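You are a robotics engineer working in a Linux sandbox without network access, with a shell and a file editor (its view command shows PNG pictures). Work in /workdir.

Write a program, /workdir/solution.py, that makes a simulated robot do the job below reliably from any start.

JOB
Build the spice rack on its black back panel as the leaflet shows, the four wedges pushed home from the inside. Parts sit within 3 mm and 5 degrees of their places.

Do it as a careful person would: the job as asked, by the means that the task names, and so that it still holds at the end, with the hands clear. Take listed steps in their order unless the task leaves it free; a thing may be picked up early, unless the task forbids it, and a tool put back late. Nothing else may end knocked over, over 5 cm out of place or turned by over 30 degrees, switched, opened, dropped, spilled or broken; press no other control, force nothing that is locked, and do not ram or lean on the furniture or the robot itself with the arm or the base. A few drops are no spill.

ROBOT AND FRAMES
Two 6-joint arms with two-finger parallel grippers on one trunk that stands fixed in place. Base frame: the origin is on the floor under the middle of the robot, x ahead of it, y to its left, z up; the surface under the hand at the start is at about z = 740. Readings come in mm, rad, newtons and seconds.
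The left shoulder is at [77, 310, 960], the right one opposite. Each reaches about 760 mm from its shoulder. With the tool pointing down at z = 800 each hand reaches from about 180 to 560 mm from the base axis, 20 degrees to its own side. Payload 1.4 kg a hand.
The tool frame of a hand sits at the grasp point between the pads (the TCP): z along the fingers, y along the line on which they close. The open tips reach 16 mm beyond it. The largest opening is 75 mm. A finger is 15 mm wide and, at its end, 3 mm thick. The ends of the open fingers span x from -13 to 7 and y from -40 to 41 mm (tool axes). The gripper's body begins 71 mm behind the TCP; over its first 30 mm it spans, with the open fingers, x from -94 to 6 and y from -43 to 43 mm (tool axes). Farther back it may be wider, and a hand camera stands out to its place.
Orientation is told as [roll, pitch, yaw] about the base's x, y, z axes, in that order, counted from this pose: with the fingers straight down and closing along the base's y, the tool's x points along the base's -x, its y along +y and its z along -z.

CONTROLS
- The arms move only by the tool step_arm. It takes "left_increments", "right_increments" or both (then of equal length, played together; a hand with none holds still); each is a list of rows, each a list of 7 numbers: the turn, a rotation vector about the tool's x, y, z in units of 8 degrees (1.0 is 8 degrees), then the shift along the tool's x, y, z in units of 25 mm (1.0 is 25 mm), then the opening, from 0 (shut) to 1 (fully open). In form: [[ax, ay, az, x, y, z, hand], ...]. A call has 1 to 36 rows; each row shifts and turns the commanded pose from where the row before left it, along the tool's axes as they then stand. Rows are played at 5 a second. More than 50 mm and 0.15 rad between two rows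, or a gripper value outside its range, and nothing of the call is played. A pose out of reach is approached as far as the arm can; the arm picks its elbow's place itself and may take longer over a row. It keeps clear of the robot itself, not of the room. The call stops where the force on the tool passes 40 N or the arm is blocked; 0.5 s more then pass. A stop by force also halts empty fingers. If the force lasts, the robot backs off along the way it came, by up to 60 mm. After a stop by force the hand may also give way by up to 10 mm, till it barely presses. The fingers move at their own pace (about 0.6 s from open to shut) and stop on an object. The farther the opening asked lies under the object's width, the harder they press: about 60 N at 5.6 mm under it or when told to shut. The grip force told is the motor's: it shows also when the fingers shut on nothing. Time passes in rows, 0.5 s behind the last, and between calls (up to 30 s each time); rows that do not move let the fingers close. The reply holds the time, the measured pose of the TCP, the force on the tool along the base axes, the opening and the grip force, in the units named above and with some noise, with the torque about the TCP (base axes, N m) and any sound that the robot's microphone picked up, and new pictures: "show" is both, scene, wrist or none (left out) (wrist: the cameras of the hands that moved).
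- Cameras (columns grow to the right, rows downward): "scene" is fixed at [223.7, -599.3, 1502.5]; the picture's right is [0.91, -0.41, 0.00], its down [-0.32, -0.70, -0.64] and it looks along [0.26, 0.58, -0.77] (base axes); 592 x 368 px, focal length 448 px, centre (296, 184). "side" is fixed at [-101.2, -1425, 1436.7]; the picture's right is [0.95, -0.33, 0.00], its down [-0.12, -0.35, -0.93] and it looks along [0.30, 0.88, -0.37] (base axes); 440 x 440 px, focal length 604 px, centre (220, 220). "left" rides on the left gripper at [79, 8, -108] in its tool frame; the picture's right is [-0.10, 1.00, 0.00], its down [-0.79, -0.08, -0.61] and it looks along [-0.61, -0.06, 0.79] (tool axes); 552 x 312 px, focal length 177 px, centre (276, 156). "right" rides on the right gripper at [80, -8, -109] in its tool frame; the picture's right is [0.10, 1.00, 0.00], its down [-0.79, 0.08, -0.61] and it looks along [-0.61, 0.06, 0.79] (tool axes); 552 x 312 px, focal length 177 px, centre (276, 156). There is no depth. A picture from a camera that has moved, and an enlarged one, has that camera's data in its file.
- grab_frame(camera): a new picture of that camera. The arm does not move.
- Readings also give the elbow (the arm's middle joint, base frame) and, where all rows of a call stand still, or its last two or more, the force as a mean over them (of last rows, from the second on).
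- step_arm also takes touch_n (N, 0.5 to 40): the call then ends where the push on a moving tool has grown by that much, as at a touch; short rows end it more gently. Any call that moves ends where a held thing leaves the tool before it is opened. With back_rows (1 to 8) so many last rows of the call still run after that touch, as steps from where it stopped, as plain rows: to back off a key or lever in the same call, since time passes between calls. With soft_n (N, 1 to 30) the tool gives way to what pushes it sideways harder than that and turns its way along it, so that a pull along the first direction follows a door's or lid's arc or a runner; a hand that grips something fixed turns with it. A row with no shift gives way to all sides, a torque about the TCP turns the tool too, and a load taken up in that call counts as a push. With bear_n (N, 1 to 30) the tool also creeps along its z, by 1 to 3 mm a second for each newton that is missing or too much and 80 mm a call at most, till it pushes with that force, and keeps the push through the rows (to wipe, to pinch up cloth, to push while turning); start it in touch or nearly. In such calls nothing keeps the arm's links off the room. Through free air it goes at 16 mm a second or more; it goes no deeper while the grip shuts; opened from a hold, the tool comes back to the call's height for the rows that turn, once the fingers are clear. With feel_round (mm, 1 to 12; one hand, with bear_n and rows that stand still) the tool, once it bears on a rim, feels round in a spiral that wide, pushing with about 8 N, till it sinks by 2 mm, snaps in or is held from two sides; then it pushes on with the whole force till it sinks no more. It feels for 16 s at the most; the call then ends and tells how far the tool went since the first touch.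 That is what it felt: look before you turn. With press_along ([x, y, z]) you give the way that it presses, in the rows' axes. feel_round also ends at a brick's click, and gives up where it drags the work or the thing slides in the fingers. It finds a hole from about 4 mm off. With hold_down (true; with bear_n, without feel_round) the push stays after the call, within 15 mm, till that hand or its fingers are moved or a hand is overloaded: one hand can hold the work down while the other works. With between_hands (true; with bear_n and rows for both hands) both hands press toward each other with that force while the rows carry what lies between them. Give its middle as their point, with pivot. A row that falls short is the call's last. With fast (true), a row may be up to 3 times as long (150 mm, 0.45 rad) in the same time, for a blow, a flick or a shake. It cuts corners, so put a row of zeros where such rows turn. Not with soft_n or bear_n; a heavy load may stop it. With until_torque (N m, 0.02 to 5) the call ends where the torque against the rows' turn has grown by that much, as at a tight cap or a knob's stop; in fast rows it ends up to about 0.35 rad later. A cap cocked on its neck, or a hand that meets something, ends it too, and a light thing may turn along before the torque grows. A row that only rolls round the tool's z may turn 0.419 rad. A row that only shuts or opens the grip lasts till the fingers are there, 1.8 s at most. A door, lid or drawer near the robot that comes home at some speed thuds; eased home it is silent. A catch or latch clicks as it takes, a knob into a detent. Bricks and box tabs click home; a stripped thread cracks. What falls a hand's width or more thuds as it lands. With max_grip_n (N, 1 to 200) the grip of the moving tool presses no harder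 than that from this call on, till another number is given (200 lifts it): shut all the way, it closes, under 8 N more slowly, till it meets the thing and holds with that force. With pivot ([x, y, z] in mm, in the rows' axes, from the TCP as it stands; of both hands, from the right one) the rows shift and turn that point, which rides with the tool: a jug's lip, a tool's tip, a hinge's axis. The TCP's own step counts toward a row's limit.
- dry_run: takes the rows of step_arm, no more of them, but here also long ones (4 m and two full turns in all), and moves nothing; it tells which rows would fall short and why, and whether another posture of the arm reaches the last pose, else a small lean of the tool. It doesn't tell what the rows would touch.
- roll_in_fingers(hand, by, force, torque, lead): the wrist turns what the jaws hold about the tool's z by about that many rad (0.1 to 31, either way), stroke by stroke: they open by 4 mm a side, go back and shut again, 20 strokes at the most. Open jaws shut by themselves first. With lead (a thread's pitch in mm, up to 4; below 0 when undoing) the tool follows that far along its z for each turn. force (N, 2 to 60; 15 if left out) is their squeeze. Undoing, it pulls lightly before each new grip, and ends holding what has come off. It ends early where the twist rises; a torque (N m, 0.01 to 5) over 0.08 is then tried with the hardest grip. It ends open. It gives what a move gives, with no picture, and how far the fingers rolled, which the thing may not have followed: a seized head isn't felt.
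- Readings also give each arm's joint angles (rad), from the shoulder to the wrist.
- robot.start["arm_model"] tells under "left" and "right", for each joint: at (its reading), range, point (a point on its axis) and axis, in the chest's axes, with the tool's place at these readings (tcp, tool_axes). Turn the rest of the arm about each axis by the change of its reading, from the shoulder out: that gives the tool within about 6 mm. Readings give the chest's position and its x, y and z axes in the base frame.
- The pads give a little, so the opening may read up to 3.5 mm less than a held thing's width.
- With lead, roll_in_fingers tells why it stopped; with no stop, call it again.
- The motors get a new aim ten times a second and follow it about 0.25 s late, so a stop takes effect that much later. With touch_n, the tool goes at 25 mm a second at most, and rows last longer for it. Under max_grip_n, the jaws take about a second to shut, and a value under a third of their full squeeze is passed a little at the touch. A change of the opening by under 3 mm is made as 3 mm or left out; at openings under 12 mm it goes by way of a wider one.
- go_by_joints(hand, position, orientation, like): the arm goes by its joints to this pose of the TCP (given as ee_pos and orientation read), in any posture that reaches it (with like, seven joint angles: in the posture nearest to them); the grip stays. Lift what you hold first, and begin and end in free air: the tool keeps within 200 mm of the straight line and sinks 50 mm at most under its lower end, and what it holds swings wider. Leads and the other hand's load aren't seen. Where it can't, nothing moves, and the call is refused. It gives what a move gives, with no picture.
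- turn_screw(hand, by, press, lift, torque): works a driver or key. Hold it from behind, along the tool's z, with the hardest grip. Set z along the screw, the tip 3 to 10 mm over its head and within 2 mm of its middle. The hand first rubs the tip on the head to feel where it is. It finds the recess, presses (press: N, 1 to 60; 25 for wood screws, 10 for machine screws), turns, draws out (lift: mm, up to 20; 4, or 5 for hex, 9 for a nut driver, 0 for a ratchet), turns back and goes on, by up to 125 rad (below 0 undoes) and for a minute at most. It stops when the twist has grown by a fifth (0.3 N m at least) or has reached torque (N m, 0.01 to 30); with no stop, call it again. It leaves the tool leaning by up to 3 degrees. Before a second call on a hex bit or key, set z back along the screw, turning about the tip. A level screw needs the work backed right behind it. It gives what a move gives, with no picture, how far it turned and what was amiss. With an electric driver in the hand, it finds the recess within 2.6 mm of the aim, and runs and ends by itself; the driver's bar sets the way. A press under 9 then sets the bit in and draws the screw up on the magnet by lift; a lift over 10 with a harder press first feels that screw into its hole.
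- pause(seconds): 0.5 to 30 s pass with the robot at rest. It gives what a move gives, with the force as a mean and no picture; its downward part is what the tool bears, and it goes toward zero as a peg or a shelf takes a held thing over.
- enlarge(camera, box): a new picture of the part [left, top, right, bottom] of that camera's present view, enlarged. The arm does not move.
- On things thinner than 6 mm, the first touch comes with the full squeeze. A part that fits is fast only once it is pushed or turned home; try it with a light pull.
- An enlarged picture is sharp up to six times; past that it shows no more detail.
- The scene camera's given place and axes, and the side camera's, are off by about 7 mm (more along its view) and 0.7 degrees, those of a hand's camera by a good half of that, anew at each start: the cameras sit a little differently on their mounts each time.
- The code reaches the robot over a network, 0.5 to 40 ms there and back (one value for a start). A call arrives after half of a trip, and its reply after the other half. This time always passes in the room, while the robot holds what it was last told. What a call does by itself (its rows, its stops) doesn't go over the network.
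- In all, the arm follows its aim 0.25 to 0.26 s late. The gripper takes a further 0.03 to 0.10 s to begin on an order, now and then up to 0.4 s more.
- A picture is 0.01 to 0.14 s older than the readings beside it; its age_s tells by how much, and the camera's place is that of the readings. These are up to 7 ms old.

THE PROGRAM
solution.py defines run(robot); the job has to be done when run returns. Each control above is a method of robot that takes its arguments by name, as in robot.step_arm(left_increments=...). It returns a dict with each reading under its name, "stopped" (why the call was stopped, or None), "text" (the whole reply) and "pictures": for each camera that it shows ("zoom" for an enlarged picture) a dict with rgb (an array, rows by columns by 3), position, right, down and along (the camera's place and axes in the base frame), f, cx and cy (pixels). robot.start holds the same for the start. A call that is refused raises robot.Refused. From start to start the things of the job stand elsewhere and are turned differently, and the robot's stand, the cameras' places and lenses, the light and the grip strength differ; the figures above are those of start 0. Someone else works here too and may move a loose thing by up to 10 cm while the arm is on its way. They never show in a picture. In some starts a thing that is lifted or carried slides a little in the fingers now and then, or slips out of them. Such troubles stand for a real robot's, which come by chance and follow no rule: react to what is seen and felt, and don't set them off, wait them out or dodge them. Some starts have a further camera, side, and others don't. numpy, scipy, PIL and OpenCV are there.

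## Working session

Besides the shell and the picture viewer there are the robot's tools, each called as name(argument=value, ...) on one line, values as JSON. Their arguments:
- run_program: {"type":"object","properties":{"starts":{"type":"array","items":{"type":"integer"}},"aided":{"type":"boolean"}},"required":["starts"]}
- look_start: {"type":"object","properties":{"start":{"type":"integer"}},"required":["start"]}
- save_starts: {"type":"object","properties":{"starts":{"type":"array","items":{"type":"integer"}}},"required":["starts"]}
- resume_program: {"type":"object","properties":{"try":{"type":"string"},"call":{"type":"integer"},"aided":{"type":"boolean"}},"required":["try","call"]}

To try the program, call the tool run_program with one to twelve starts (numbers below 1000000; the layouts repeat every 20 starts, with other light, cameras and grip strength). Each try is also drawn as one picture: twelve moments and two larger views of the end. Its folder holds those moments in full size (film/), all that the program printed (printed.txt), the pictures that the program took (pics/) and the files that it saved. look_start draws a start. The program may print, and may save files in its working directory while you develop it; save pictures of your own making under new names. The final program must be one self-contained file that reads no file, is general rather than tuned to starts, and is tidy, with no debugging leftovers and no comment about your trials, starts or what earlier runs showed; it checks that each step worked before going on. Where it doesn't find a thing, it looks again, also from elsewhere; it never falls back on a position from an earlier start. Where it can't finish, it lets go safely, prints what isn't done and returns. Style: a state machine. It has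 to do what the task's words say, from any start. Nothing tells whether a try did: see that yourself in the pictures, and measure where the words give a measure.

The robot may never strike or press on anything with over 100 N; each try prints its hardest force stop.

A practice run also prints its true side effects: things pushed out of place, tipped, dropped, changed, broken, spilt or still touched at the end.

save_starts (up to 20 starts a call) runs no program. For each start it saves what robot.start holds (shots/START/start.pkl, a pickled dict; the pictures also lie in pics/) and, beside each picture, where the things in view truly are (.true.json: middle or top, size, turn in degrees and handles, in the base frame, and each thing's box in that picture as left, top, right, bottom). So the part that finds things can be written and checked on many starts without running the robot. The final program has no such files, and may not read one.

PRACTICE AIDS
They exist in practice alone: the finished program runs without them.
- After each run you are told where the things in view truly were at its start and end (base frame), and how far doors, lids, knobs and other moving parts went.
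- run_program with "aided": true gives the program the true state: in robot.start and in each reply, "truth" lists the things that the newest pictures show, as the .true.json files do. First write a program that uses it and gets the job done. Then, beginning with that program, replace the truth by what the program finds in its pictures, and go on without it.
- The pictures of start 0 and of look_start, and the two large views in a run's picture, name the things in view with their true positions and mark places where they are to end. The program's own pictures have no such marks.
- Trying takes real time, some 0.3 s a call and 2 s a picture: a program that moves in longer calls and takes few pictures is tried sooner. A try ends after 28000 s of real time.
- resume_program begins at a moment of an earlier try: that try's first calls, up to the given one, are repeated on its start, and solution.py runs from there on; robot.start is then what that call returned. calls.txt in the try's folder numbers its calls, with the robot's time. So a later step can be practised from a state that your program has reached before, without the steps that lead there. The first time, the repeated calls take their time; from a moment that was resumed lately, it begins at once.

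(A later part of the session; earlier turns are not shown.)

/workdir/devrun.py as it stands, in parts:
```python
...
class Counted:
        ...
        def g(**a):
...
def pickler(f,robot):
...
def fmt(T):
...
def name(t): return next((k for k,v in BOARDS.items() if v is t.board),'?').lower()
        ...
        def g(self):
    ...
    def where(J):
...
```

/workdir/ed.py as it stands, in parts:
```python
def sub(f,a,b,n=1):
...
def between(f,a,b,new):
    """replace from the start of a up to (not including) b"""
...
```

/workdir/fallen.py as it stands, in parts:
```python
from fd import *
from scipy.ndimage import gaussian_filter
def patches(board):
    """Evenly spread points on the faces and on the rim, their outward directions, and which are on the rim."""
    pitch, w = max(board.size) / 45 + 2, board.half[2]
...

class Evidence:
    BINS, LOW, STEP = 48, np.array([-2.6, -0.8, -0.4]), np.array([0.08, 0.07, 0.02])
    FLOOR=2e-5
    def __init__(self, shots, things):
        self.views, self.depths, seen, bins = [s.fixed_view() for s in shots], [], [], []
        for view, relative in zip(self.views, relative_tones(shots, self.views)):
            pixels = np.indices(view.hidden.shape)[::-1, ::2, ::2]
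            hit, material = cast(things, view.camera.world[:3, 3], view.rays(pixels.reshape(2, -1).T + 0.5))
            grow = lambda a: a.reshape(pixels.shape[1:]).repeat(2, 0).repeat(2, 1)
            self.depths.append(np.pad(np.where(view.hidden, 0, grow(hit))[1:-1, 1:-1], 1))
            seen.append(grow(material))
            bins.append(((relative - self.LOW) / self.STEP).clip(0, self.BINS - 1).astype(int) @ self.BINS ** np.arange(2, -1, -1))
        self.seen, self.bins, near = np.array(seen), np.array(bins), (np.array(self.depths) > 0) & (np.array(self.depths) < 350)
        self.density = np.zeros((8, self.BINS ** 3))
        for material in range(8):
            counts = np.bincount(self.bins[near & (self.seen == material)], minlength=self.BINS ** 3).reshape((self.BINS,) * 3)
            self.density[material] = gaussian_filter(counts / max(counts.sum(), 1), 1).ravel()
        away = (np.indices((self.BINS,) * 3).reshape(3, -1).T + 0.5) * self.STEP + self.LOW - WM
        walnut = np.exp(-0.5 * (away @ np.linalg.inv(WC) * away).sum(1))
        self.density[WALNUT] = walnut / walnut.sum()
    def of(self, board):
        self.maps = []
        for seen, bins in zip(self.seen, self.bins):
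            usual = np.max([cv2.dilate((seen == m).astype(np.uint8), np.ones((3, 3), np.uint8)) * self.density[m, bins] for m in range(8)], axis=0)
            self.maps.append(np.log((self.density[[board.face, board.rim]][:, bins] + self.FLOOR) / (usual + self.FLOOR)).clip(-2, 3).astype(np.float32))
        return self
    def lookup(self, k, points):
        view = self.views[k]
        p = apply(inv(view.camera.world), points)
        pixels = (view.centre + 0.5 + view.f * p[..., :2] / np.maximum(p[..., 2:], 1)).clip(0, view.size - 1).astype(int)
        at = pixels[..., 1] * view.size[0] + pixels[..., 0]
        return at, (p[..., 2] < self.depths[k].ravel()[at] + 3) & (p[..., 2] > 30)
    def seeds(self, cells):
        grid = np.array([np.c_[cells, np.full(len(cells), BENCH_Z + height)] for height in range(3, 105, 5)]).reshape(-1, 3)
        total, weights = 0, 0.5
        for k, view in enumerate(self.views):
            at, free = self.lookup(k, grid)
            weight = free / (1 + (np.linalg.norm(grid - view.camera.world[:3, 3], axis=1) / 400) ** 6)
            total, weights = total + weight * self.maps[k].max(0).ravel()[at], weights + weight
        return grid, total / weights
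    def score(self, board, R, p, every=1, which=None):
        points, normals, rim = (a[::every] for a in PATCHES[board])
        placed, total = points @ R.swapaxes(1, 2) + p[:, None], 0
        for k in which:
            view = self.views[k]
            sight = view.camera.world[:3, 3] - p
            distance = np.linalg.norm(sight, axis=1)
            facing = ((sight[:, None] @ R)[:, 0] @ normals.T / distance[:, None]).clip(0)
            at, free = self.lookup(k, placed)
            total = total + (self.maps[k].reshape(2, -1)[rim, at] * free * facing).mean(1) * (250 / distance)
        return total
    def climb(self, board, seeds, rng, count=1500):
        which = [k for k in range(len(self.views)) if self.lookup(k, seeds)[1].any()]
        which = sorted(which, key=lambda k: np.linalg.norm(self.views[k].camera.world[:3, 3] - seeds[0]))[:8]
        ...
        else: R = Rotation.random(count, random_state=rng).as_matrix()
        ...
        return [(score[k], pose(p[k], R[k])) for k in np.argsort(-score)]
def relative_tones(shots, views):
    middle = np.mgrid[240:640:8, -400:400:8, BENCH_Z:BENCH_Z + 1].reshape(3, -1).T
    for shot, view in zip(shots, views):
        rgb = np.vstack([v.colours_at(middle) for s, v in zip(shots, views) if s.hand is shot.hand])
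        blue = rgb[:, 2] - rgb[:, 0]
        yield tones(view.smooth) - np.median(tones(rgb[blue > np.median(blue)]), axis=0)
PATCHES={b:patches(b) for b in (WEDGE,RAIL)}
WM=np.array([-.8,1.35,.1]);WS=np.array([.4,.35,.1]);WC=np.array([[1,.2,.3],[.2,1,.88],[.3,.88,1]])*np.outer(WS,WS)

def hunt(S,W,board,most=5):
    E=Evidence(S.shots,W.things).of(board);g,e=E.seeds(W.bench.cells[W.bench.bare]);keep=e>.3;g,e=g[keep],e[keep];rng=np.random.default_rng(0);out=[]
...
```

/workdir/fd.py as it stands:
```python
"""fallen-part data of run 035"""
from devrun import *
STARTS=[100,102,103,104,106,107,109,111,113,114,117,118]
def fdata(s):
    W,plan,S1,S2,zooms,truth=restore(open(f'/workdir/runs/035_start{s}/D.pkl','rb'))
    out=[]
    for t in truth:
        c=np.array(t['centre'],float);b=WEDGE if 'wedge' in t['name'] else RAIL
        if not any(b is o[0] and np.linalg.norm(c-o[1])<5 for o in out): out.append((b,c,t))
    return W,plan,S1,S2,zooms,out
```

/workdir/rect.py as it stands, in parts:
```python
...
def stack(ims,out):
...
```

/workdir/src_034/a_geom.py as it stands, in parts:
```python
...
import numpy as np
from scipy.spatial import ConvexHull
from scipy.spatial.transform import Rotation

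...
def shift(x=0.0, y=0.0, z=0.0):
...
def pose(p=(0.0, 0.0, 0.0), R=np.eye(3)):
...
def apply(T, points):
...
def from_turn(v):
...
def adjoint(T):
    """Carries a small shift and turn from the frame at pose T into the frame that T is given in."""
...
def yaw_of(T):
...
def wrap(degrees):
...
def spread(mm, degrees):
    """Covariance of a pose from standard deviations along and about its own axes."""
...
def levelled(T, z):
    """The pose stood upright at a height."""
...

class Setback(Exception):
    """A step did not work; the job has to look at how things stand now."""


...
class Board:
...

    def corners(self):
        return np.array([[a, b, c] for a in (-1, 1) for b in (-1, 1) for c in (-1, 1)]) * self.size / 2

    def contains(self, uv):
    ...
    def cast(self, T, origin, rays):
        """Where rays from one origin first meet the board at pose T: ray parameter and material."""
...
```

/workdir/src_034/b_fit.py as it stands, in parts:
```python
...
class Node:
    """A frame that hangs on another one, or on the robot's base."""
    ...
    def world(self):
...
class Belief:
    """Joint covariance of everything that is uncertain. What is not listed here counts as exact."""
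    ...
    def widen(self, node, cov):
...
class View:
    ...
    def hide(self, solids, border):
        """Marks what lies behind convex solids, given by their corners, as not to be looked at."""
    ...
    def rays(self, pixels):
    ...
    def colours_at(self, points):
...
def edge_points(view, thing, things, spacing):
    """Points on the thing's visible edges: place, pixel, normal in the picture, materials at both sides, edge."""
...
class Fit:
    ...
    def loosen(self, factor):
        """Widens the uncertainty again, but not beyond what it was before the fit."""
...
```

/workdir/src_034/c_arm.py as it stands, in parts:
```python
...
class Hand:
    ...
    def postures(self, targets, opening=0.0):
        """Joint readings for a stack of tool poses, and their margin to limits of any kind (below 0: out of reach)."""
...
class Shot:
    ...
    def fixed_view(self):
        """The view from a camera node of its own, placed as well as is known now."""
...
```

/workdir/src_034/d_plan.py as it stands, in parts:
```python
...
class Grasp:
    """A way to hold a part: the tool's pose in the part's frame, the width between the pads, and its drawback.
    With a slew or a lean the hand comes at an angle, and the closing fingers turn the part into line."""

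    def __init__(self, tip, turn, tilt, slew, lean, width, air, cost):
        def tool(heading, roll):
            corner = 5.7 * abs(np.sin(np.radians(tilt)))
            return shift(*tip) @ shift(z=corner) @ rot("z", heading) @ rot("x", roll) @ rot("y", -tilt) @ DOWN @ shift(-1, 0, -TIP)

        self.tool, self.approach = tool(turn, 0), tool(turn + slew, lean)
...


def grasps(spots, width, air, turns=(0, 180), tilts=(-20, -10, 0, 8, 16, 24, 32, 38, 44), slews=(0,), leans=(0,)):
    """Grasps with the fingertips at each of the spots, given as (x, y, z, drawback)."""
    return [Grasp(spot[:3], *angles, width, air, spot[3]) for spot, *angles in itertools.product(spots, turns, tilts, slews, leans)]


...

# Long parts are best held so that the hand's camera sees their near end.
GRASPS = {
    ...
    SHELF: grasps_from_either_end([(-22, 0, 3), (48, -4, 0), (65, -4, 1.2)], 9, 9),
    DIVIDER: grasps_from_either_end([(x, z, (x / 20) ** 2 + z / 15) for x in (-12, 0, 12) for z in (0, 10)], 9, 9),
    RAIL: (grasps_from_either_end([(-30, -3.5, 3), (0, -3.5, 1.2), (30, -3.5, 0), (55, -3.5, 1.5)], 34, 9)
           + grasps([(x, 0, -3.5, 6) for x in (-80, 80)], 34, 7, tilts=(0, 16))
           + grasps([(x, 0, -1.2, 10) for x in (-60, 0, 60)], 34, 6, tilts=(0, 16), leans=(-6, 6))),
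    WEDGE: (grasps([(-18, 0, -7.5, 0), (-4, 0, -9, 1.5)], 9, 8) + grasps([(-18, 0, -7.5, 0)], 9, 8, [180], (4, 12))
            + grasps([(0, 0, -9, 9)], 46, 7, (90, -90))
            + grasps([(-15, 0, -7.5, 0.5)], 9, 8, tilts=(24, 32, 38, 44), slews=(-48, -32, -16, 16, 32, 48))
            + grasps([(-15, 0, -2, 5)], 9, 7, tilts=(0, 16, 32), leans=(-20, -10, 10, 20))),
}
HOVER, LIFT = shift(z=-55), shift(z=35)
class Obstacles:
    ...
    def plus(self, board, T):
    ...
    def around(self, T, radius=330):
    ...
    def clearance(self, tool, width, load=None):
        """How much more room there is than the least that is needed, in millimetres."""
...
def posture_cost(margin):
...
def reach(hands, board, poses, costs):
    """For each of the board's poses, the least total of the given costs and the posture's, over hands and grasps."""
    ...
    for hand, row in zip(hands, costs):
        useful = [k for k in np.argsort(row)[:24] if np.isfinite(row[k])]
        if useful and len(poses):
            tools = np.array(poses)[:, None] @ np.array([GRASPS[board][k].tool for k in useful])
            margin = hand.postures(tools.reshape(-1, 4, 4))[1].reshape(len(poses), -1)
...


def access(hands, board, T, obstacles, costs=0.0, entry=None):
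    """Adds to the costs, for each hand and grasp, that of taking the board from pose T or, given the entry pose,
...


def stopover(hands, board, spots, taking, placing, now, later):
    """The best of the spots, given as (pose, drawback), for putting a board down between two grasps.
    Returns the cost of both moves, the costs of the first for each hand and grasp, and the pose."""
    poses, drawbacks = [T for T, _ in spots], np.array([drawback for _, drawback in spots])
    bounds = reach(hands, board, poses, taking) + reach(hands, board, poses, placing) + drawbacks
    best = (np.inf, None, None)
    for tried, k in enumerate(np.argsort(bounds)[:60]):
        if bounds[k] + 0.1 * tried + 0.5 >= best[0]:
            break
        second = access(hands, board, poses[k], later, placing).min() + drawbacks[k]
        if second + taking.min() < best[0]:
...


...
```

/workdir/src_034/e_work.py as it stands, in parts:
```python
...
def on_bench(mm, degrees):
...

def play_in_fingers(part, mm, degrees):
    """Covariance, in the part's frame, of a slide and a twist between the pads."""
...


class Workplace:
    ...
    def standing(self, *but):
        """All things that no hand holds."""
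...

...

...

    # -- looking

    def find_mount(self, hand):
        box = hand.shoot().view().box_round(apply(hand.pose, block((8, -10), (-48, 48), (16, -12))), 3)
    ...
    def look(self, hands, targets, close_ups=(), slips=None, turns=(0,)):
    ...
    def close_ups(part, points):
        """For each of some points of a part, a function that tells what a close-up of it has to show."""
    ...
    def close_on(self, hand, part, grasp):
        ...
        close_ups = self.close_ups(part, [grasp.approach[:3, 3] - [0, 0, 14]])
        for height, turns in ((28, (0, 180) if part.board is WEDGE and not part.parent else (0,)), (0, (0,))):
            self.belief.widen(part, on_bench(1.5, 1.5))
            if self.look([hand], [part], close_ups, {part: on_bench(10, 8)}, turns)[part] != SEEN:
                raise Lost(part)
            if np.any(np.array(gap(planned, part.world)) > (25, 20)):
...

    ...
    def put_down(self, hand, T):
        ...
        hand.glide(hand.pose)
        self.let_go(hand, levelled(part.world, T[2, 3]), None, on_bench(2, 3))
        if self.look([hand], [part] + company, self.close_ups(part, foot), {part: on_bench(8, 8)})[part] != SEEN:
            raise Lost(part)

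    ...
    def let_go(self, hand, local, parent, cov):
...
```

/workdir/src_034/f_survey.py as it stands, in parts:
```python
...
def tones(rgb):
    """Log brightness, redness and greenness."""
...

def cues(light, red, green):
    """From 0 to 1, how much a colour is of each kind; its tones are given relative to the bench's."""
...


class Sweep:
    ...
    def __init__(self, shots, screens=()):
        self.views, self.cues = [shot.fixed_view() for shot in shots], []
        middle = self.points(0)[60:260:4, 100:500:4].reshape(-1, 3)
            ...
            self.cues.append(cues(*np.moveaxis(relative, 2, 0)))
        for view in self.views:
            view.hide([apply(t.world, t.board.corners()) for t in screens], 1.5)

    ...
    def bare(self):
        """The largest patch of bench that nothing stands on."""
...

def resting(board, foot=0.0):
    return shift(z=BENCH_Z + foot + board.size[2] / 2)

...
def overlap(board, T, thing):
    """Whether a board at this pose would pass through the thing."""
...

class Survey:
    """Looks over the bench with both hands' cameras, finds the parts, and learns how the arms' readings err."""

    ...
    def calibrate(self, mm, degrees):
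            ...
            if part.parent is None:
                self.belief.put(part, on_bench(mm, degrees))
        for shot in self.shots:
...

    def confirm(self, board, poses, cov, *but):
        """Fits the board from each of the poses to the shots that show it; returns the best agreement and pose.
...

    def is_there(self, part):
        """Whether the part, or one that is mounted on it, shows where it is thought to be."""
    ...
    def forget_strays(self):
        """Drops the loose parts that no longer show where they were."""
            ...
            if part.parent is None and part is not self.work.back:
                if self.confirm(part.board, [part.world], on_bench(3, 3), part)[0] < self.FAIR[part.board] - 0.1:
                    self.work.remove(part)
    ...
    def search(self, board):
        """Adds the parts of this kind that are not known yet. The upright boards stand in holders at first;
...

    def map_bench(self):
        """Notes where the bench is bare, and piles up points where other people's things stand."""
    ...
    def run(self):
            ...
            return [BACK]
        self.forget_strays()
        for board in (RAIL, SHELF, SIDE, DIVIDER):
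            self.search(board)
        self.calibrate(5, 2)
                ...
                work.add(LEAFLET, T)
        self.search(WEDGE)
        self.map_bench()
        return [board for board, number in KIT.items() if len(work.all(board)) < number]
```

```bash
cd /workdir; export OMP_NUM_THREADS=1 OPENBLAS_NUM_THREADS=1; cat ed.py
cat > e7.py <<'E'
from ed import *
sub('a','from scipy.spatial import ConvexHull\n','from scipy.ndimage import gaussian_filter\nfrom scipy.spatial import ConvexHull, cKDTree\n')
sub('a','''class Setback(Exception):''','''def flattened(T):
    """The pose turned by the least angle that makes one of its axes vertical."""
    k = np.abs(T[2, :3]).argmax()
    up = T[:3, k] * np.sign(T[2, k])
    return pose(T[:3, 3], from_turn(np.cross(up, [0, 0, 1]) / np.sinc(np.arccos(min(up[2], 1)) / np.pi)) @ T[:3, :3])


class Setback(Exception):''')
sub('a','''    def corners(self):''','''    def patches(self):
        """Evenly spread points on the faces and the rim, the outward direction at each, and 1 for those on the rim."""
        pitch, w = max(self.size) / 45 + 2, self.half[2]

        def middles(half):
            return np.linspace(-half, half, 2 * round(2 * half / pitch) + 1)[1::2]

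        grid = np.array(list(itertools.product(*map(middles, self.half[:2]))))
        rows = [[*uv, way * w, 0, 0, way] for uv in grid[self.contains(grid)] for way in (-1, 1)]
        for a, run, length in zip(self.start, self.run, np.hypot(*self.run.T)):
            rows += [[*a + run * (0.5 + s / length), depth, run[1] / length, -run[0] / length, 0]
                     for s in middles(length / 2) for depth in middles(w)]
        rows = np.array(rows)
        return apply(self.plane, rows[:, :3]), apply(self.plane, rows[:, 3:]), (rows[:, 5] == 0).astype(int)

    def foot(self, T):
        """The height of the lowest point at a pose."""
        return apply(T, self.skin)[:, 2].min()

    def set_on(self, floor, T):
        return shift(z=floor - self.foot(T)) @ T

    def corners(self):''')

# grasps
sub('d','''    With a slew or a lean the hand comes at an angle, and the closing fingers turn the part into line."""

    def __init__(self, tip, turn, tilt, slew, lean, width, air, cost):
        def tool(heading, roll):
            corner = 5.7 * abs(np.sin(np.radians(tilt)))
            return shift(*tip) @ shift(z=corner) @ rot("z", heading) @ rot("x", roll) @ rot("y", -tilt) @ DOWN @ shift(-1, 0, -TIP)
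''','''    It is given for the part in some attitude. With a slew or a lean the hand comes at an angle,
    and the closing fingers turn the part into line."""

    def __init__(self, attitude, tip, turn, tilt, slew, lean, width, air, cost):
        def tool(heading, roll):
            place = inv(attitude) @ shift(*tip) @ shift(z=5.7 * abs(np.sin(np.radians(tilt))))
            return place @ rot("z", heading) @ rot("x", roll) @ rot("y", -tilt) @ DOWN @ shift(-1, 0, -TIP)
''')
sub('d','''def grasps(spots, width, air, turns=(0, 180), tilts=(-20, -10, 0, 8, 16, 24, 32, 38, 44), slews=(0,), leans=(0,)):
    """Grasps with the fingertips at each of the spots, given as (x, y, z, drawback)."""
    return [Grasp(spot[:3], *angles, width, air, spot[3]) for spot, *angles in itertools.product(spots, turns, tilts, slews, leans)]
''','''def grasps(spots, width, air, turns=(0, 180), tilts=(-20, -10, 0, 8, 16, 24, 32, 38, 44), slews=(0,), leans=(0,), attitude=np.eye(4)):
    """Grasps with the fingertips at each of the spots, given as (x, y, z, drawback)."""
    return [Grasp(attitude, spot[:3], *angles, width, air, spot[3])
            for spot, *angles in itertools.product(spots, turns, tilts, slews, leans)]
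''')
sub('d','''# Long parts are best''','''def grasps_on_fallen_wedge():
    """Across the length, the head or the tongue of a wedge that lies on a face, and across a face from all round."""
    choices, tilts = [], (-34, -17, 0, 15, 30, 44)
    for way in (-1, 1):
        lying = rot("x", 90 * way)
        choices += grasps([(0, 8.5 * way, -3, 10)], 46, 5, (90, -90), tilts, attitude=lying)
        choices += grasps([(-15, 0, -2, 10), (-15, 0, 0.5, 12)], 22, 5, tilts=tilts, attitude=lying)
        choices += grasps([(3, 7 * way, -2, 11), (12, 7.4 * way, -1, 14)], 8, 4, tilts=tilts, attitude=lying)
    for pitch in range(-135, 181, 45):
        turned = rot("y", pitch)
        spots = [(*apply(turned, middle) - [0, 0, 3], 10) for middle in ((-15, 0, 0), (5, 0, -7))]
        choices += grasps(spots, 9, 5, tilts=(-17, 0, 17), attitude=turned)
    return choices + grasps([(0, 0, 3, 10)], 46, 5, (90, -90), tilts, attitude=rot("x", 180))


# Long parts are best''')
sub('d','''(x / 20) ** 2 + z / 15)''','''(x / 20) ** 2 + z / 4)''')
sub('d','''tilts=(0, 16), leans=(-6, 6))),''','''tilts=(0, 16), leans=(-6, 6))
           + grasps([(x, 0, 0, 12 + abs(x) / 20) for x in (-70, -35, 0, 35, 70)], 34, 5, tilts=(-20, 0, 20, 40))
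           + [grasp for roll in (-90, 90)
              for grasp in grasps([(x, 0, 2, 12) for x in (-50, 0, 50)], 9, 6, tilts=(0, 20), attitude=rot("x", roll))]),''')
sub('d','''leans=(-20, -10, 10, 20))),
}''','''leans=(-20, -10, 10, 20)) + grasps_on_fallen_wedge()),
}

# The attitudes in which a fallen part may be let go so that it settles as it should stand, or else on a face.
RIGHTED = {WEDGE: [np.eye(4)] + [rot(axis, angle) for axis in "xy" for angle in (-12, 12)],
           RAIL: [rot("x", angle) for angle in (0, -60, 60)]}
ON_A_FACE = {WEDGE: [rot("x", angle) for angle in (-90, 90, -102, 102)], RAIL: []}''')
between('d','def access(','def stopover(','''def from_above(board, T):
    """For each grasp, 0 if its hand is above the board at this pose, else infinity."""
    return np.array([0 if (T @ grasp.tool)[2, 2] < -0.68 else np.inf for grasp in GRASPS[board]])


def access(hands, board, T, obstacles, costs=0.0, entry=None):
    """Adds to the costs, for each hand and grasp, that of taking the board from pose T or, given the entry pose,
    of bringing it there; with the coming and going of the open fingers. Infinite where that cannot be done."""
    costs, obstacles = np.zeros((len(hands), 1)) + costs + from_above(board, T), obstacles.around(T)
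    useful, with_board = np.flatnonzero(np.isfinite(costs).any(0)), obstacles.plus(board, T)
    if not len(useful):
        return costs
    choices = [GRASPS[board][k] for k in useful]
    held = np.array([g.approach if entry is None else g.tool for g in choices])
    tools = np.stack([T @ held, T @ held @ HOVER, (LIFT @ T if entry is None else entry) @ held, T @ held @ shift(z=-25)], 1)
    openings = np.repeat([g.opening for g in choices], 3)
    costs[:, useful] += [posture_cost(hand.postures(tools[:, :3].reshape(-1, 4, 4), openings)[1].reshape(-1, 3).min(1))
                         for hand in hands]
    for k, grasp, way in zip(useful, choices, tools):
        if np.isfinite(costs[:, k]).any():
            room = min([obstacles.clearance(tool, grasp.width) for tool in way[[0, 2]]]
                       + [with_board.clearance(tool, grasp.opening) for tool in way[[0, 1, 3]]])
            squeeze = 2 / (1 + room) if room >= 0 else 2 - 8 * room if room > -1 else np.inf
            costs[:, k] += grasp.cost / 2 + squeeze + (entry is None) * (grasp.slew / 25) ** 2
    return costs


''')
sub('d','''    poses, drawbacks = [T for T, _ in spots], np.array([drawback for _, drawback in spots])
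    bounds = reach(hands, board, poses, taking) + reach(hands, board, poses, placing) + drawbacks
''','''    poses, drawbacks = [T for T, _ in spots], np.array([drawback for _, drawback in spots])
    settled = [flattened(T) for T in poses]
    bounds = reach(hands, board, poses, taking) + reach(hands, board, settled, placing) + drawbacks
''')
sub('d','second = access(hands, board, poses[k], later, placing)','second = access(hands, board, settled[k], later, placing)')
sub('d','''        useful = [k for k in np.argsort(row)[:24] if np.isfinite(row[k])]
        if useful and len(poses):
''','''        row = row + (from_above(board, poses[0]) if len(poses) else np.inf)
        useful = [k for k in np.argsort(row)[:24] if np.isfinite(row[k])]
        if useful:
''')

# workplace
sub('e','''def play_in_fingers(''','''def play_at_rest(T, mm, degrees):
    """Covariance, in its own frame, of a part's shift and turn on what it lies on. One that leans may go any way."""
    gain = adjoint(pose(R=T[:3, :3].T))
    return gain @ on_bench(mm, degrees) @ gain.T if gap(T, flattened(T))[1] < 1 else spread(mm, degrees)


def is_upright(part):
    return part.world[2, 2] > 0.98


def play_in_fingers(''')
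sub('e','''    # -- looking

''','''    def at_rest(self, board, T):
        """The pose laid flat on the bench, or on the thing below it whose top is nearer to its foot."""
        T = flattened(T)
        skins = [apply(t.world, t.board.skin) for t in self.standing()]
        tops = [skin[:, 2].max() for skin in skins if np.linalg.norm(skin[:, :2] - T[:2, 3], axis=1).min() < board.size[0] / 2]
        return board.set_on(min([BENCH_Z] + tops, key=lambda z: abs(z - board.foot(T))), T)

    # -- looking

''')
sub('e','''        for height, turns in ((28, (0, 180) if part.board is WEDGE and not part.parent else (0,)), (0, (0,))):
            self.belief.widen(part, on_bench(1.5, 1.5))
            if self.look([hand], [part], close_ups, {part: on_bench(10, 8)}, turns)[part] != SEEN:
''','''        either_way = part.board is WEDGE and is_upright(part) and not part.parent
        for height, turns in ((28, (0, 180) if either_way else (0,)), (0, (0,))):
            self.belief.widen(part, play_at_rest(planned, 1.5, 1.5))
            if self.look([hand], [part], close_ups, {part: play_at_rest(planned, 10, 8)}, turns)[part] != SEEN:
''')
sub('e','''        self.let_go(hand, levelled(part.world, T[2, 3]), None, on_bench(2, 3))
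        if self.look([hand], [part] + company, self.close_ups(part, foot), {part: on_bench(8, 8)})[part] != SEEN:
''','''        T = self.at_rest(part.board, shift(z=(T - part.world)[2, 3]) @ part.world)
        self.let_go(hand, T, None, play_at_rest(T, 2, 3))
        if self.look([hand], [part] + company, self.close_ups(part, foot), {part: play_at_rest(T, 8, 8)})[part] != SEEN:
''')

# survey
sub('f','''def cues(light''','''def relative_tones(shots, views):
    """For each view, the tones of its pixels less those of the bench, as that camera sees it."""
    middle = np.mgrid[240:640:8, -400:400:8, BENCH_Z:BENCH_Z + 1].reshape(3, -1).T
    for shot, view in zip(shots, views):
        rgb = np.vstack([v.colours_at(middle) for s, v in zip(shots, views) if s.hand is shot.hand])
        blue = rgb[:, 2] - rgb[:, 0]
        yield tones(view.smooth) - np.median(tones(rgb[blue > np.median(blue)]), axis=0)


def cues(light''')
between('f','        self.views, self.cues = [shot.fixed_view()','        for view in self.views:\n            view.hide','''        self.views = [shot.fixed_view() for shot in shots]
        self.cues = [cues(*np.moveaxis(relative, 2, 0)) for relative in relative_tones(shots, self.views)]
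''')
sub('f','''def resting(board''','''class Evidence:
    """How much each pixel of some shots speaks for a board's face or rim, and against the things known to be there.
    It finds a board that has fallen, in whatever attitude."""

    BINS, LOW, STEP = 48, np.array([-2.6, -0.8, -0.4]), np.array([0.08, 0.07, 0.02])
    RARE = 2e-5
    WALNUT_TONES = np.array([-0.8, 1.35, 0.1])
    WALNUT_COVARIANCE = np.array([[0.16, 0.028, 0.012], [0.028, 0.1225, 0.031], [0.012, 0.031, 0.01]])

    def __init__(self, shots, things, board):
        self.board, self.patches, self.views = board, board.patches(), [shot.fixed_view() for shot in shots]
        self.depths, materials = map(np.array, zip(*[self._expect(view, things) for view in self.views]))
        bins = np.array([((relative - self.LOW) / self.STEP).clip(0, self.BINS - 1).astype(int) @ self.BINS ** np.arange(2, -1, -1)
                         for relative in relative_tones(shots, self.views)])
        near = (self.depths > 0) & (self.depths < 350)
        shares, self.maps = self._colour_shares(bins[near], materials[near]), []
        for shown, expected in zip(bins, materials):
            usual = np.max([cv2.dilate(np.uint8(expected == m), None) * share[shown] for m, share in enumerate(shares)], axis=0)
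            self.maps.append(np.log((shares[[board.face, board.rim]][:, shown] + self.RARE) / (usual + self.RARE)).clip(-2, 3))

    @staticmethod
    def _expect(view, things):
        """The depth and the material that each pixel should show; no depth where it is not to be looked at."""
        pixels = np.indices(view.hidden.shape)[::-1, ::2, ::2]
        depth, material = (a.reshape(pixels.shape[1:]).repeat(2, 0).repeat(2, 1)[:view.size[1], :view.size[0]]
                           for a in cast(things, view.camera.world[:3, 3], view.rays(pixels.reshape(2, -1).T + 0.5)))
        return np.pad(np.where(view.hidden, 0, depth)[1:-1, 1:-1], 1), material

    def _colour_shares(self, bins, materials):
        """For each material, the share of its pixels in each bin of colours."""
        shape = (self.BINS,) * 3
        counts = [gaussian_filter(np.bincount(bins[materials == m], minlength=self.BINS ** 3).reshape(shape) * 1.0, 1).ravel()
                  for m in range(len(LOOK))]
        away = (np.indices(shape).reshape(3, -1).T + 0.5) * self.STEP + self.LOW - self.WALNUT_TONES
        counts[WALNUT] = np.exp(-0.5 * (away @ np.linalg.inv(self.WALNUT_COVARIANCE) * away).sum(1))
        return np.array([count / max(count.sum(), 1) for count in counts])

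    def _pixels(self, k, points):
        """Where the points are in a view, and whether nothing is in front of them."""
        view = self.views[k]
        p = apply(inv(view.camera.world), points)
        pixels = (view.centre + 0.5 + view.f * p[..., :2] / np.maximum(p[..., 2:], 1)).clip(0, view.size - 1).astype(int)
        at = pixels[..., 1], pixels[..., 0]
        return at, (p[..., 2] < self.depths[k][at] + 3) & (p[..., 2] > 30)

    def _inside(self, points):
        """How much the views agree that each point is inside the board."""
        total, weights = 0, 0.5
        for k, view in enumerate(self.views):
            at, free = self._pixels(k, points)
            weight = free / (1 + (np.linalg.norm(points - view.camera.world[:3, 3], axis=1) / 400) ** 6)
            total, weights = total + weight * self.maps[k].max(0)[at], weights + weight
        return total / weights

    def _score(self, R, p, every, chosen):
        """The evidence that the chosen views give for each of some poses, from every so many patches."""
        points, normals, on_rim = (column[::every] for column in self.patches)
        placed, total = points @ R.swapaxes(1, 2) + p[:, None], 0
        for k in chosen:
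            sight = self.views[k].camera.world[:3, 3] - p
            facing = ((sight[:, None] @ R)[:, 0] @ normals.T).clip(0) * 250 / (sight ** 2).sum(1, keepdims=True)
            at, free = self._pixels(k, placed)
            total = total + (self.maps[k][(on_rim, *at)] * free * facing).mean(1)
        return total

    def _climb(self, seeds, rng, count=2000):
        """Draws poses that hold one of the seeds, and improves the best by random steps. Returns a few, the best first."""
        size = self.board.size
        chosen = sorted((k for k in range(len(self.views)) if self._pixels(k, seeds)[1].any()),
                        key=lambda k: np.linalg.norm(self.views[k].camera.world[:3, 3] - seeds[0]))[:8]
        R = Rotation.from_euler("xyz", rng.normal(0, [25 / size[1], (35 / size[0]) ** 0.7, 9], (count, 3))).as_matrix()
        p = rng.choice(seeds, count) - 0.7 * (R @ rng.choice(self.patches[0], count)[..., None])[..., 0]
        score, scale = self._score(R, p, 5, chosen), np.r_[np.sqrt(size / 40), 2 / np.maximum(np.roll(size, 1), np.roll(size, 2))]
        for step, kept, every in zip(np.geomspace(7, 0.7, 12), np.geomspace(120, 8, 12).astype(int), np.repeat([5, 3, 1], 4)):
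            best, shape = np.argsort(-score)[:kept], (kept, 400 // kept + 4, 6)
            moves = rng.normal(0, step * scale, shape) * (rng.random(shape) < 0.6)
            moves[:, 0] = 0
            p = p[best, None] + moves[..., :3] @ R[best].swapaxes(1, 2)
            R = R[best, None] @ Rotation.from_rotvec(moves[..., 3:].reshape(-1, 3)).as_matrix().reshape(kept, -1, 3, 3)
            score = self._score(R.reshape(-1, 3, 3), p.reshape(-1, 3), every, chosen).reshape(kept, -1)
            R, p, score = (column[np.arange(kept), score.argmax(1)] for column in (R, p, score))
        return [pose(p[k], R[k]) for k in np.argsort(-score)]

    def candidates(self, cells, most):
        """For each of the likeliest places over some cells of the bench, a few poses that differ."""
        points = np.vstack([np.c_[cells, np.full(len(cells), BENCH_Z + height)] for height in range(3, 105, 5)])
        rng, length = np.random.default_rng(0), self.board.size[0]
        for _ in range(most):
            worth = self._inside(points)
            points, worth = points[worth > 0.3], worth[worth > 0.3]
            if len(points) < 3:
                break
            likely = points[np.argsort(-worth)[:1500]]
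            masses = [(worth[near] ** 2).sum() for near in cKDTree(points).query_ball_point(likely, length / 12 + 6)]
            distances = np.linalg.norm(points - likely[np.argmax(masses)], axis=1)
            near = distances < length / 3
            poses = self._climb(points[near & (worth >= np.median(worth[near]))], rng)
            yield [T for k, T in enumerate(poses) if all(gap(T, S)[1] > 25 for S in poses[:k])][:3]
            for view, depths in zip(self.views, self.depths):
                view.hide([apply(poses[0], self.board.corners())], 1.5)
                depths[view.hidden > 0] = 0
            points = points[distances > 12]


def resting(board''')
sub('f','self.belief.put(part, on_bench(mm, degrees))','self.belief.put(part, play_at_rest(part.world, mm, degrees))')
between('f','    def confirm(self','    def is_there','''    def trial(self, board, T, cov, *but):
        """Fits the board from a pose to the shots that show it best.
        The agreement is not a number where too little of the board is in view."""
        thing, belief, others = Node(T, None, board), Belief(), self.work.standing(*but)
        belief.put(thing, cov)
        views = [shot.fixed_view() for shot in self.shots]
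        views = sorted(views, key=lambda v: -len(edge_points(v, thing, others + [thing], 4)[0]))[:6]
        fit = Fit(belief, [thing], others, views)
        fit.step(views, 5, 12, 40).loosen(6).step(views, 4, 5)
        return Trial(fit.score, fit.found[thing] if fit.count[thing] >= 15 else np.nan, thing.local)

    def confirm(self, board, poses, cov, *but):
        """The agreement and the pose of the best fit from any of the poses."""
        return max((self.trial(board, T, cov, *but) for T in poses), key=lambda trial: trial.score)[1:]

''')
sub('f','''class Survey:
''','''Trial = collections.namedtuple("Trial", "score agreement pose")


class Survey:
''')
sub('f','[part.world], on_bench(3, 3), part)[0]','[part.world], play_at_rest(part.world, 3, 3), part)[0]')
sub('f','''    def map_bench(self):''','''    def trial_of_fallen(self, board, T):
        """Fits the board freely, and also lying flat, which is far likelier."""
        slack = 1 + 150 / board.size[0]
        free = self.trial(board, T, spread(2, [4, slack, slack]))
        T = self.work.at_rest(board, free.pose)
        flat = self.trial(board, T, play_at_rest(T, 2.5, slack))
        return max(flat, free._replace(score=0.85 * free.score - 5), key=lambda trial: trial.score)

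    def search_fallen(self, board):
        """Adds the rails or wedges that are not known, however they lie, on the stretch of bench that was found bare."""
        work, bench = self.work, self.work.bench
        cells = bench.cells[cv2.morphologyEx(np.uint8(bench.bare), cv2.MORPH_CLOSE, np.ones((15, 15), np.uint8)) > 0]
        while len(cells) and len(work.all(board)) < KIT[board]:
            trials = [self.trial_of_fallen(board, T) for poses in Evidence(self.shots, work.things, board).candidates(cells, 5) for T in poses]
            trials = [trial for trial in trials if trial.agreement > 0.65 and not any(overlap(board, trial.pose, t) for t in work.things)]
            if not trials:
                break
            T = max(trials, key=lambda trial: trial.score).pose
            T = T @ rot("x", 180) if board is RAIL and T[2, 2] < 0 else T
            work.add(board, T, play_at_rest(T, 3, 3))

    def map_bench(self):''')
sub('f','''        self.forget_strays()
''','''        self.forget_strays()
        self.search_fallen(RAIL)
''')
sub('f','''        self.search(WEDGE)
''','''        self.search_fallen(WEDGE)
        self.search(WEDGE)
''')
E
python3 e7.py && cat > t24.py <<'E'
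from fd import *
for s in map(int,sys.argv[1:]):
    W,plan,S1,S2,zooms,truth=fdata(s);S=Survey(W,S1);t=time.time();W.things=[x for x in W.things if x.board not in(RAIL,WEDGE)];miss=S.run();line=[]
    for b,c,tt in truth:
        x=min(W.all(b),key=lambda x:np.linalg.norm(x.world[:3,3]-c),default=None);d=np.linalg.norm(x.world[:3,3]-c) if x else 999
        tag='%s(z%d,t%d)'%('r' if b is RAIL else 'w',c[2],tt['tilt'])
        if d>b.size[0]/2: line.append(tag+' NONE');continue
        T=x.world;tilt=np.degrees(np.arccos(min(1,T[2,2])));yaw=wrap(yaw_of(T)-tt['yaw']);t0=tt['tilt']
        if b is RAIL: t0=min(t0,180-t0);yaw=wrap(2*yaw)/2
        line.append(tag+' d%.0f y%.0f t%.0f'%(d,yaw,tilt-t0))
    false=[name(x)+fmt(x.world) for x in W.all(RAIL,WEDGE) if min(np.linalg.norm(x.world[:3,3]-c) for b,c,_ in truth if b is x.board)>x.board.size[0]/2]
    print(s,'%.0fs'%(time.time()-t),' | '.join(line),'FALSE' if false else '',*false,flush=True)
    with open(f'v/found{s}.pkl','wb') as f: pickler(f,None).dump((W,plan)) if 0 else pickle.dump([(name(x),x.world) for x in W.all(RAIL,WEDGE)],f)
E
timeout 560 python3 t24.py 100 102 103 104 106 107 > v/a.txt 2>&1 & timeout 560 python3 t24.py 109 111 113 114 117 118 > v/b.txt 2>&1; wait; cat v/a.txt v/b.txt
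```

```text
def sub(f,a,b,n=1):
    f='/workdir/src/'+[x for x in __import__('os').listdir('/workdir/src') if x.startswith(f+'_')][0] if len(f)==1 else f
    s=open(f).read();assert s.count(a)==n,(f,a,s.count(a));open(f,'w').write(s.replace(a,b))
def between(f,a,b,new):
    """replace from the start of a up to (not including) b"""
    f='/workdir/src/'+[x for x in __import__('os').listdir('/workdir/src') if x.startswith(f+'_')][0] if len(f)==1 else f
    s=open(f).read();assert s.count(a)==1,(f,a,s.count(a));i=s.index(a);j=s.index(b,i+1) if b else len(s);open(f,'w').write(s[:i]+new+s[j:])
100 72s r(z800,t29) d1 y-0 t0 | w(z744,t90) d3 y-1 t-0 | w(z756,t90) NONE | r(z753,t2) NONE | w(z750,t90) NONE | w(z751,t0) d2 y3 t0 
102 83s r(z772,t180) d1 y0 t0 | w(z751,t0) d3 y-1 t0 | w(z744,t90) d3 y-1 t0 | r(z772,t0) d2 y0 t0 | w(z751,t0) d2 y-0 t0 | w(z744,t90) d2 y0 t0 
103 66s r(z752,t30) d2 y0 t-30 | w(z757,t0) d2 y-180 t42 | w(z750,t91) d2 y1 t-0 | r(z744,t0) d1 y-0 t0 | w(z763,t0) NONE | w(z756,t90) NONE 
104 61s r(z772,t0) d1 y0 t0 | w(z744,t90) d1 y1 t-0 | w(z781,t46) d3 y-1 t-3 | r(z744,t0) d1 y-0 t0 | w(z756,t90) NONE | w(z756,t90) NONE 
106 64s r(z748,t13) d1 y0 t0 | w(z744,t90) d2 y0 t-0 | w(z744,t90) d1 y-2 t0 | r(z744,t0) d1 y-0 t0 | w(z744,t90) d1 y0 t-0 | w(z744,t90) d1 y-0 t0 
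107 69s r(z748,t12) d1 y0 t0 | w(z756,t90) NONE | w(z744,t90) d9 y-27 t-0 | r(z744,t0) d2 y-0 t0 | w(z757,t0) d1 y2 t0 | w(z751,t0) d1 y1 t0 
109 64s r(z748,t4) d2 y-1 t-4 | w(z750,t90) NONE | w(z756,t90) NONE | r(z772,t0) d1 y-1 t0 | w(z748,t67) d2 y-1 t-1 | w(z757,t0) NONE 
111 61s r(z766,t4) d2 y-0 t0 | w(z756,t90) NONE | w(z763,t0) NONE | r(z744,t0) d11 y-0 t0 | w(z757,t0) d2 y178 t43 | w(z750,t90) NONE 
113 67s r(z749,t3) d2 y0 t-3 | w(z763,t0) NONE | r(z755,t175) d0 y-1 t-0 | w(z750,t90) NONE | w(z751,t0) d3 y-180 t54 | w(z779,t0) d2 y0 t0 
114 53s r(z757,t19) d1 y0 t-1 | w(z744,t90) d2 y-0 t-0 | w(z744,t90) NONE | r(z785,t19) d1 y-0 t-0 | w(z756,t90) NONE | w(z758,t151) NONE 
117 55s r(z794,t157) d1 y0 t0 | w(z744,t90) d1 y-0 t0 | w(z772,t90) NONE | r(z751,t22) d1 y-0 t-1 | w(z751,t0) NONE | w(z753,t90) NONE 
118 55s r(z766,t85) d2 y0 t-0 | w(z751,t0) d21 y-33 t92 | w(z751,t90) NONE | r(z744,t180) d12 y-0 t0 | w(z763,t90) d2 y22 t-0 | w(z763,t0) NONE 
```

```bash
cd /workdir; ls; wc -l src/*.py
```

```text
__pycache__
build.py
dev.py
devrun.py
e1.py
e2.py
e3.py
e4.py
e5.py
e6.py
e7.py
ed.py
exp1.py
exp2.py
exp3.py
exp4.py
fallen.py
fd.py
final.py
fing.py
fing2.py
geo.py
job0.py
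kcal.pkl
kcal.py
kcal2.py
kin.py
lay.py
lib0.py
mock.py
pics
plan_all.py
rect.py
relook.py
runs
sheet.py
shots
show.py
solution.py
src
src_030
src_031
src_032
src_034
start0
sv.py
t1.py
t10.py
t11.py
t12.py
t13.py
t14.py
t15.py
t16.py
t17.py
t18.py
t19.py
t2.py
t20.py
t21.py
t22.py
t23.py
t24.py
t3.py
t4.py
t5.py
t6.py
t7.py
t8.py
t9.py
v
whole.py
   246 src/a_geom.py
   313 src/b_fit.py
   363 src/c_arm.py
   271 src/d_plan.py
   287 src/e_work.py
   387 src/f_survey.py
   599 src/g_job.py
  2466 total
```

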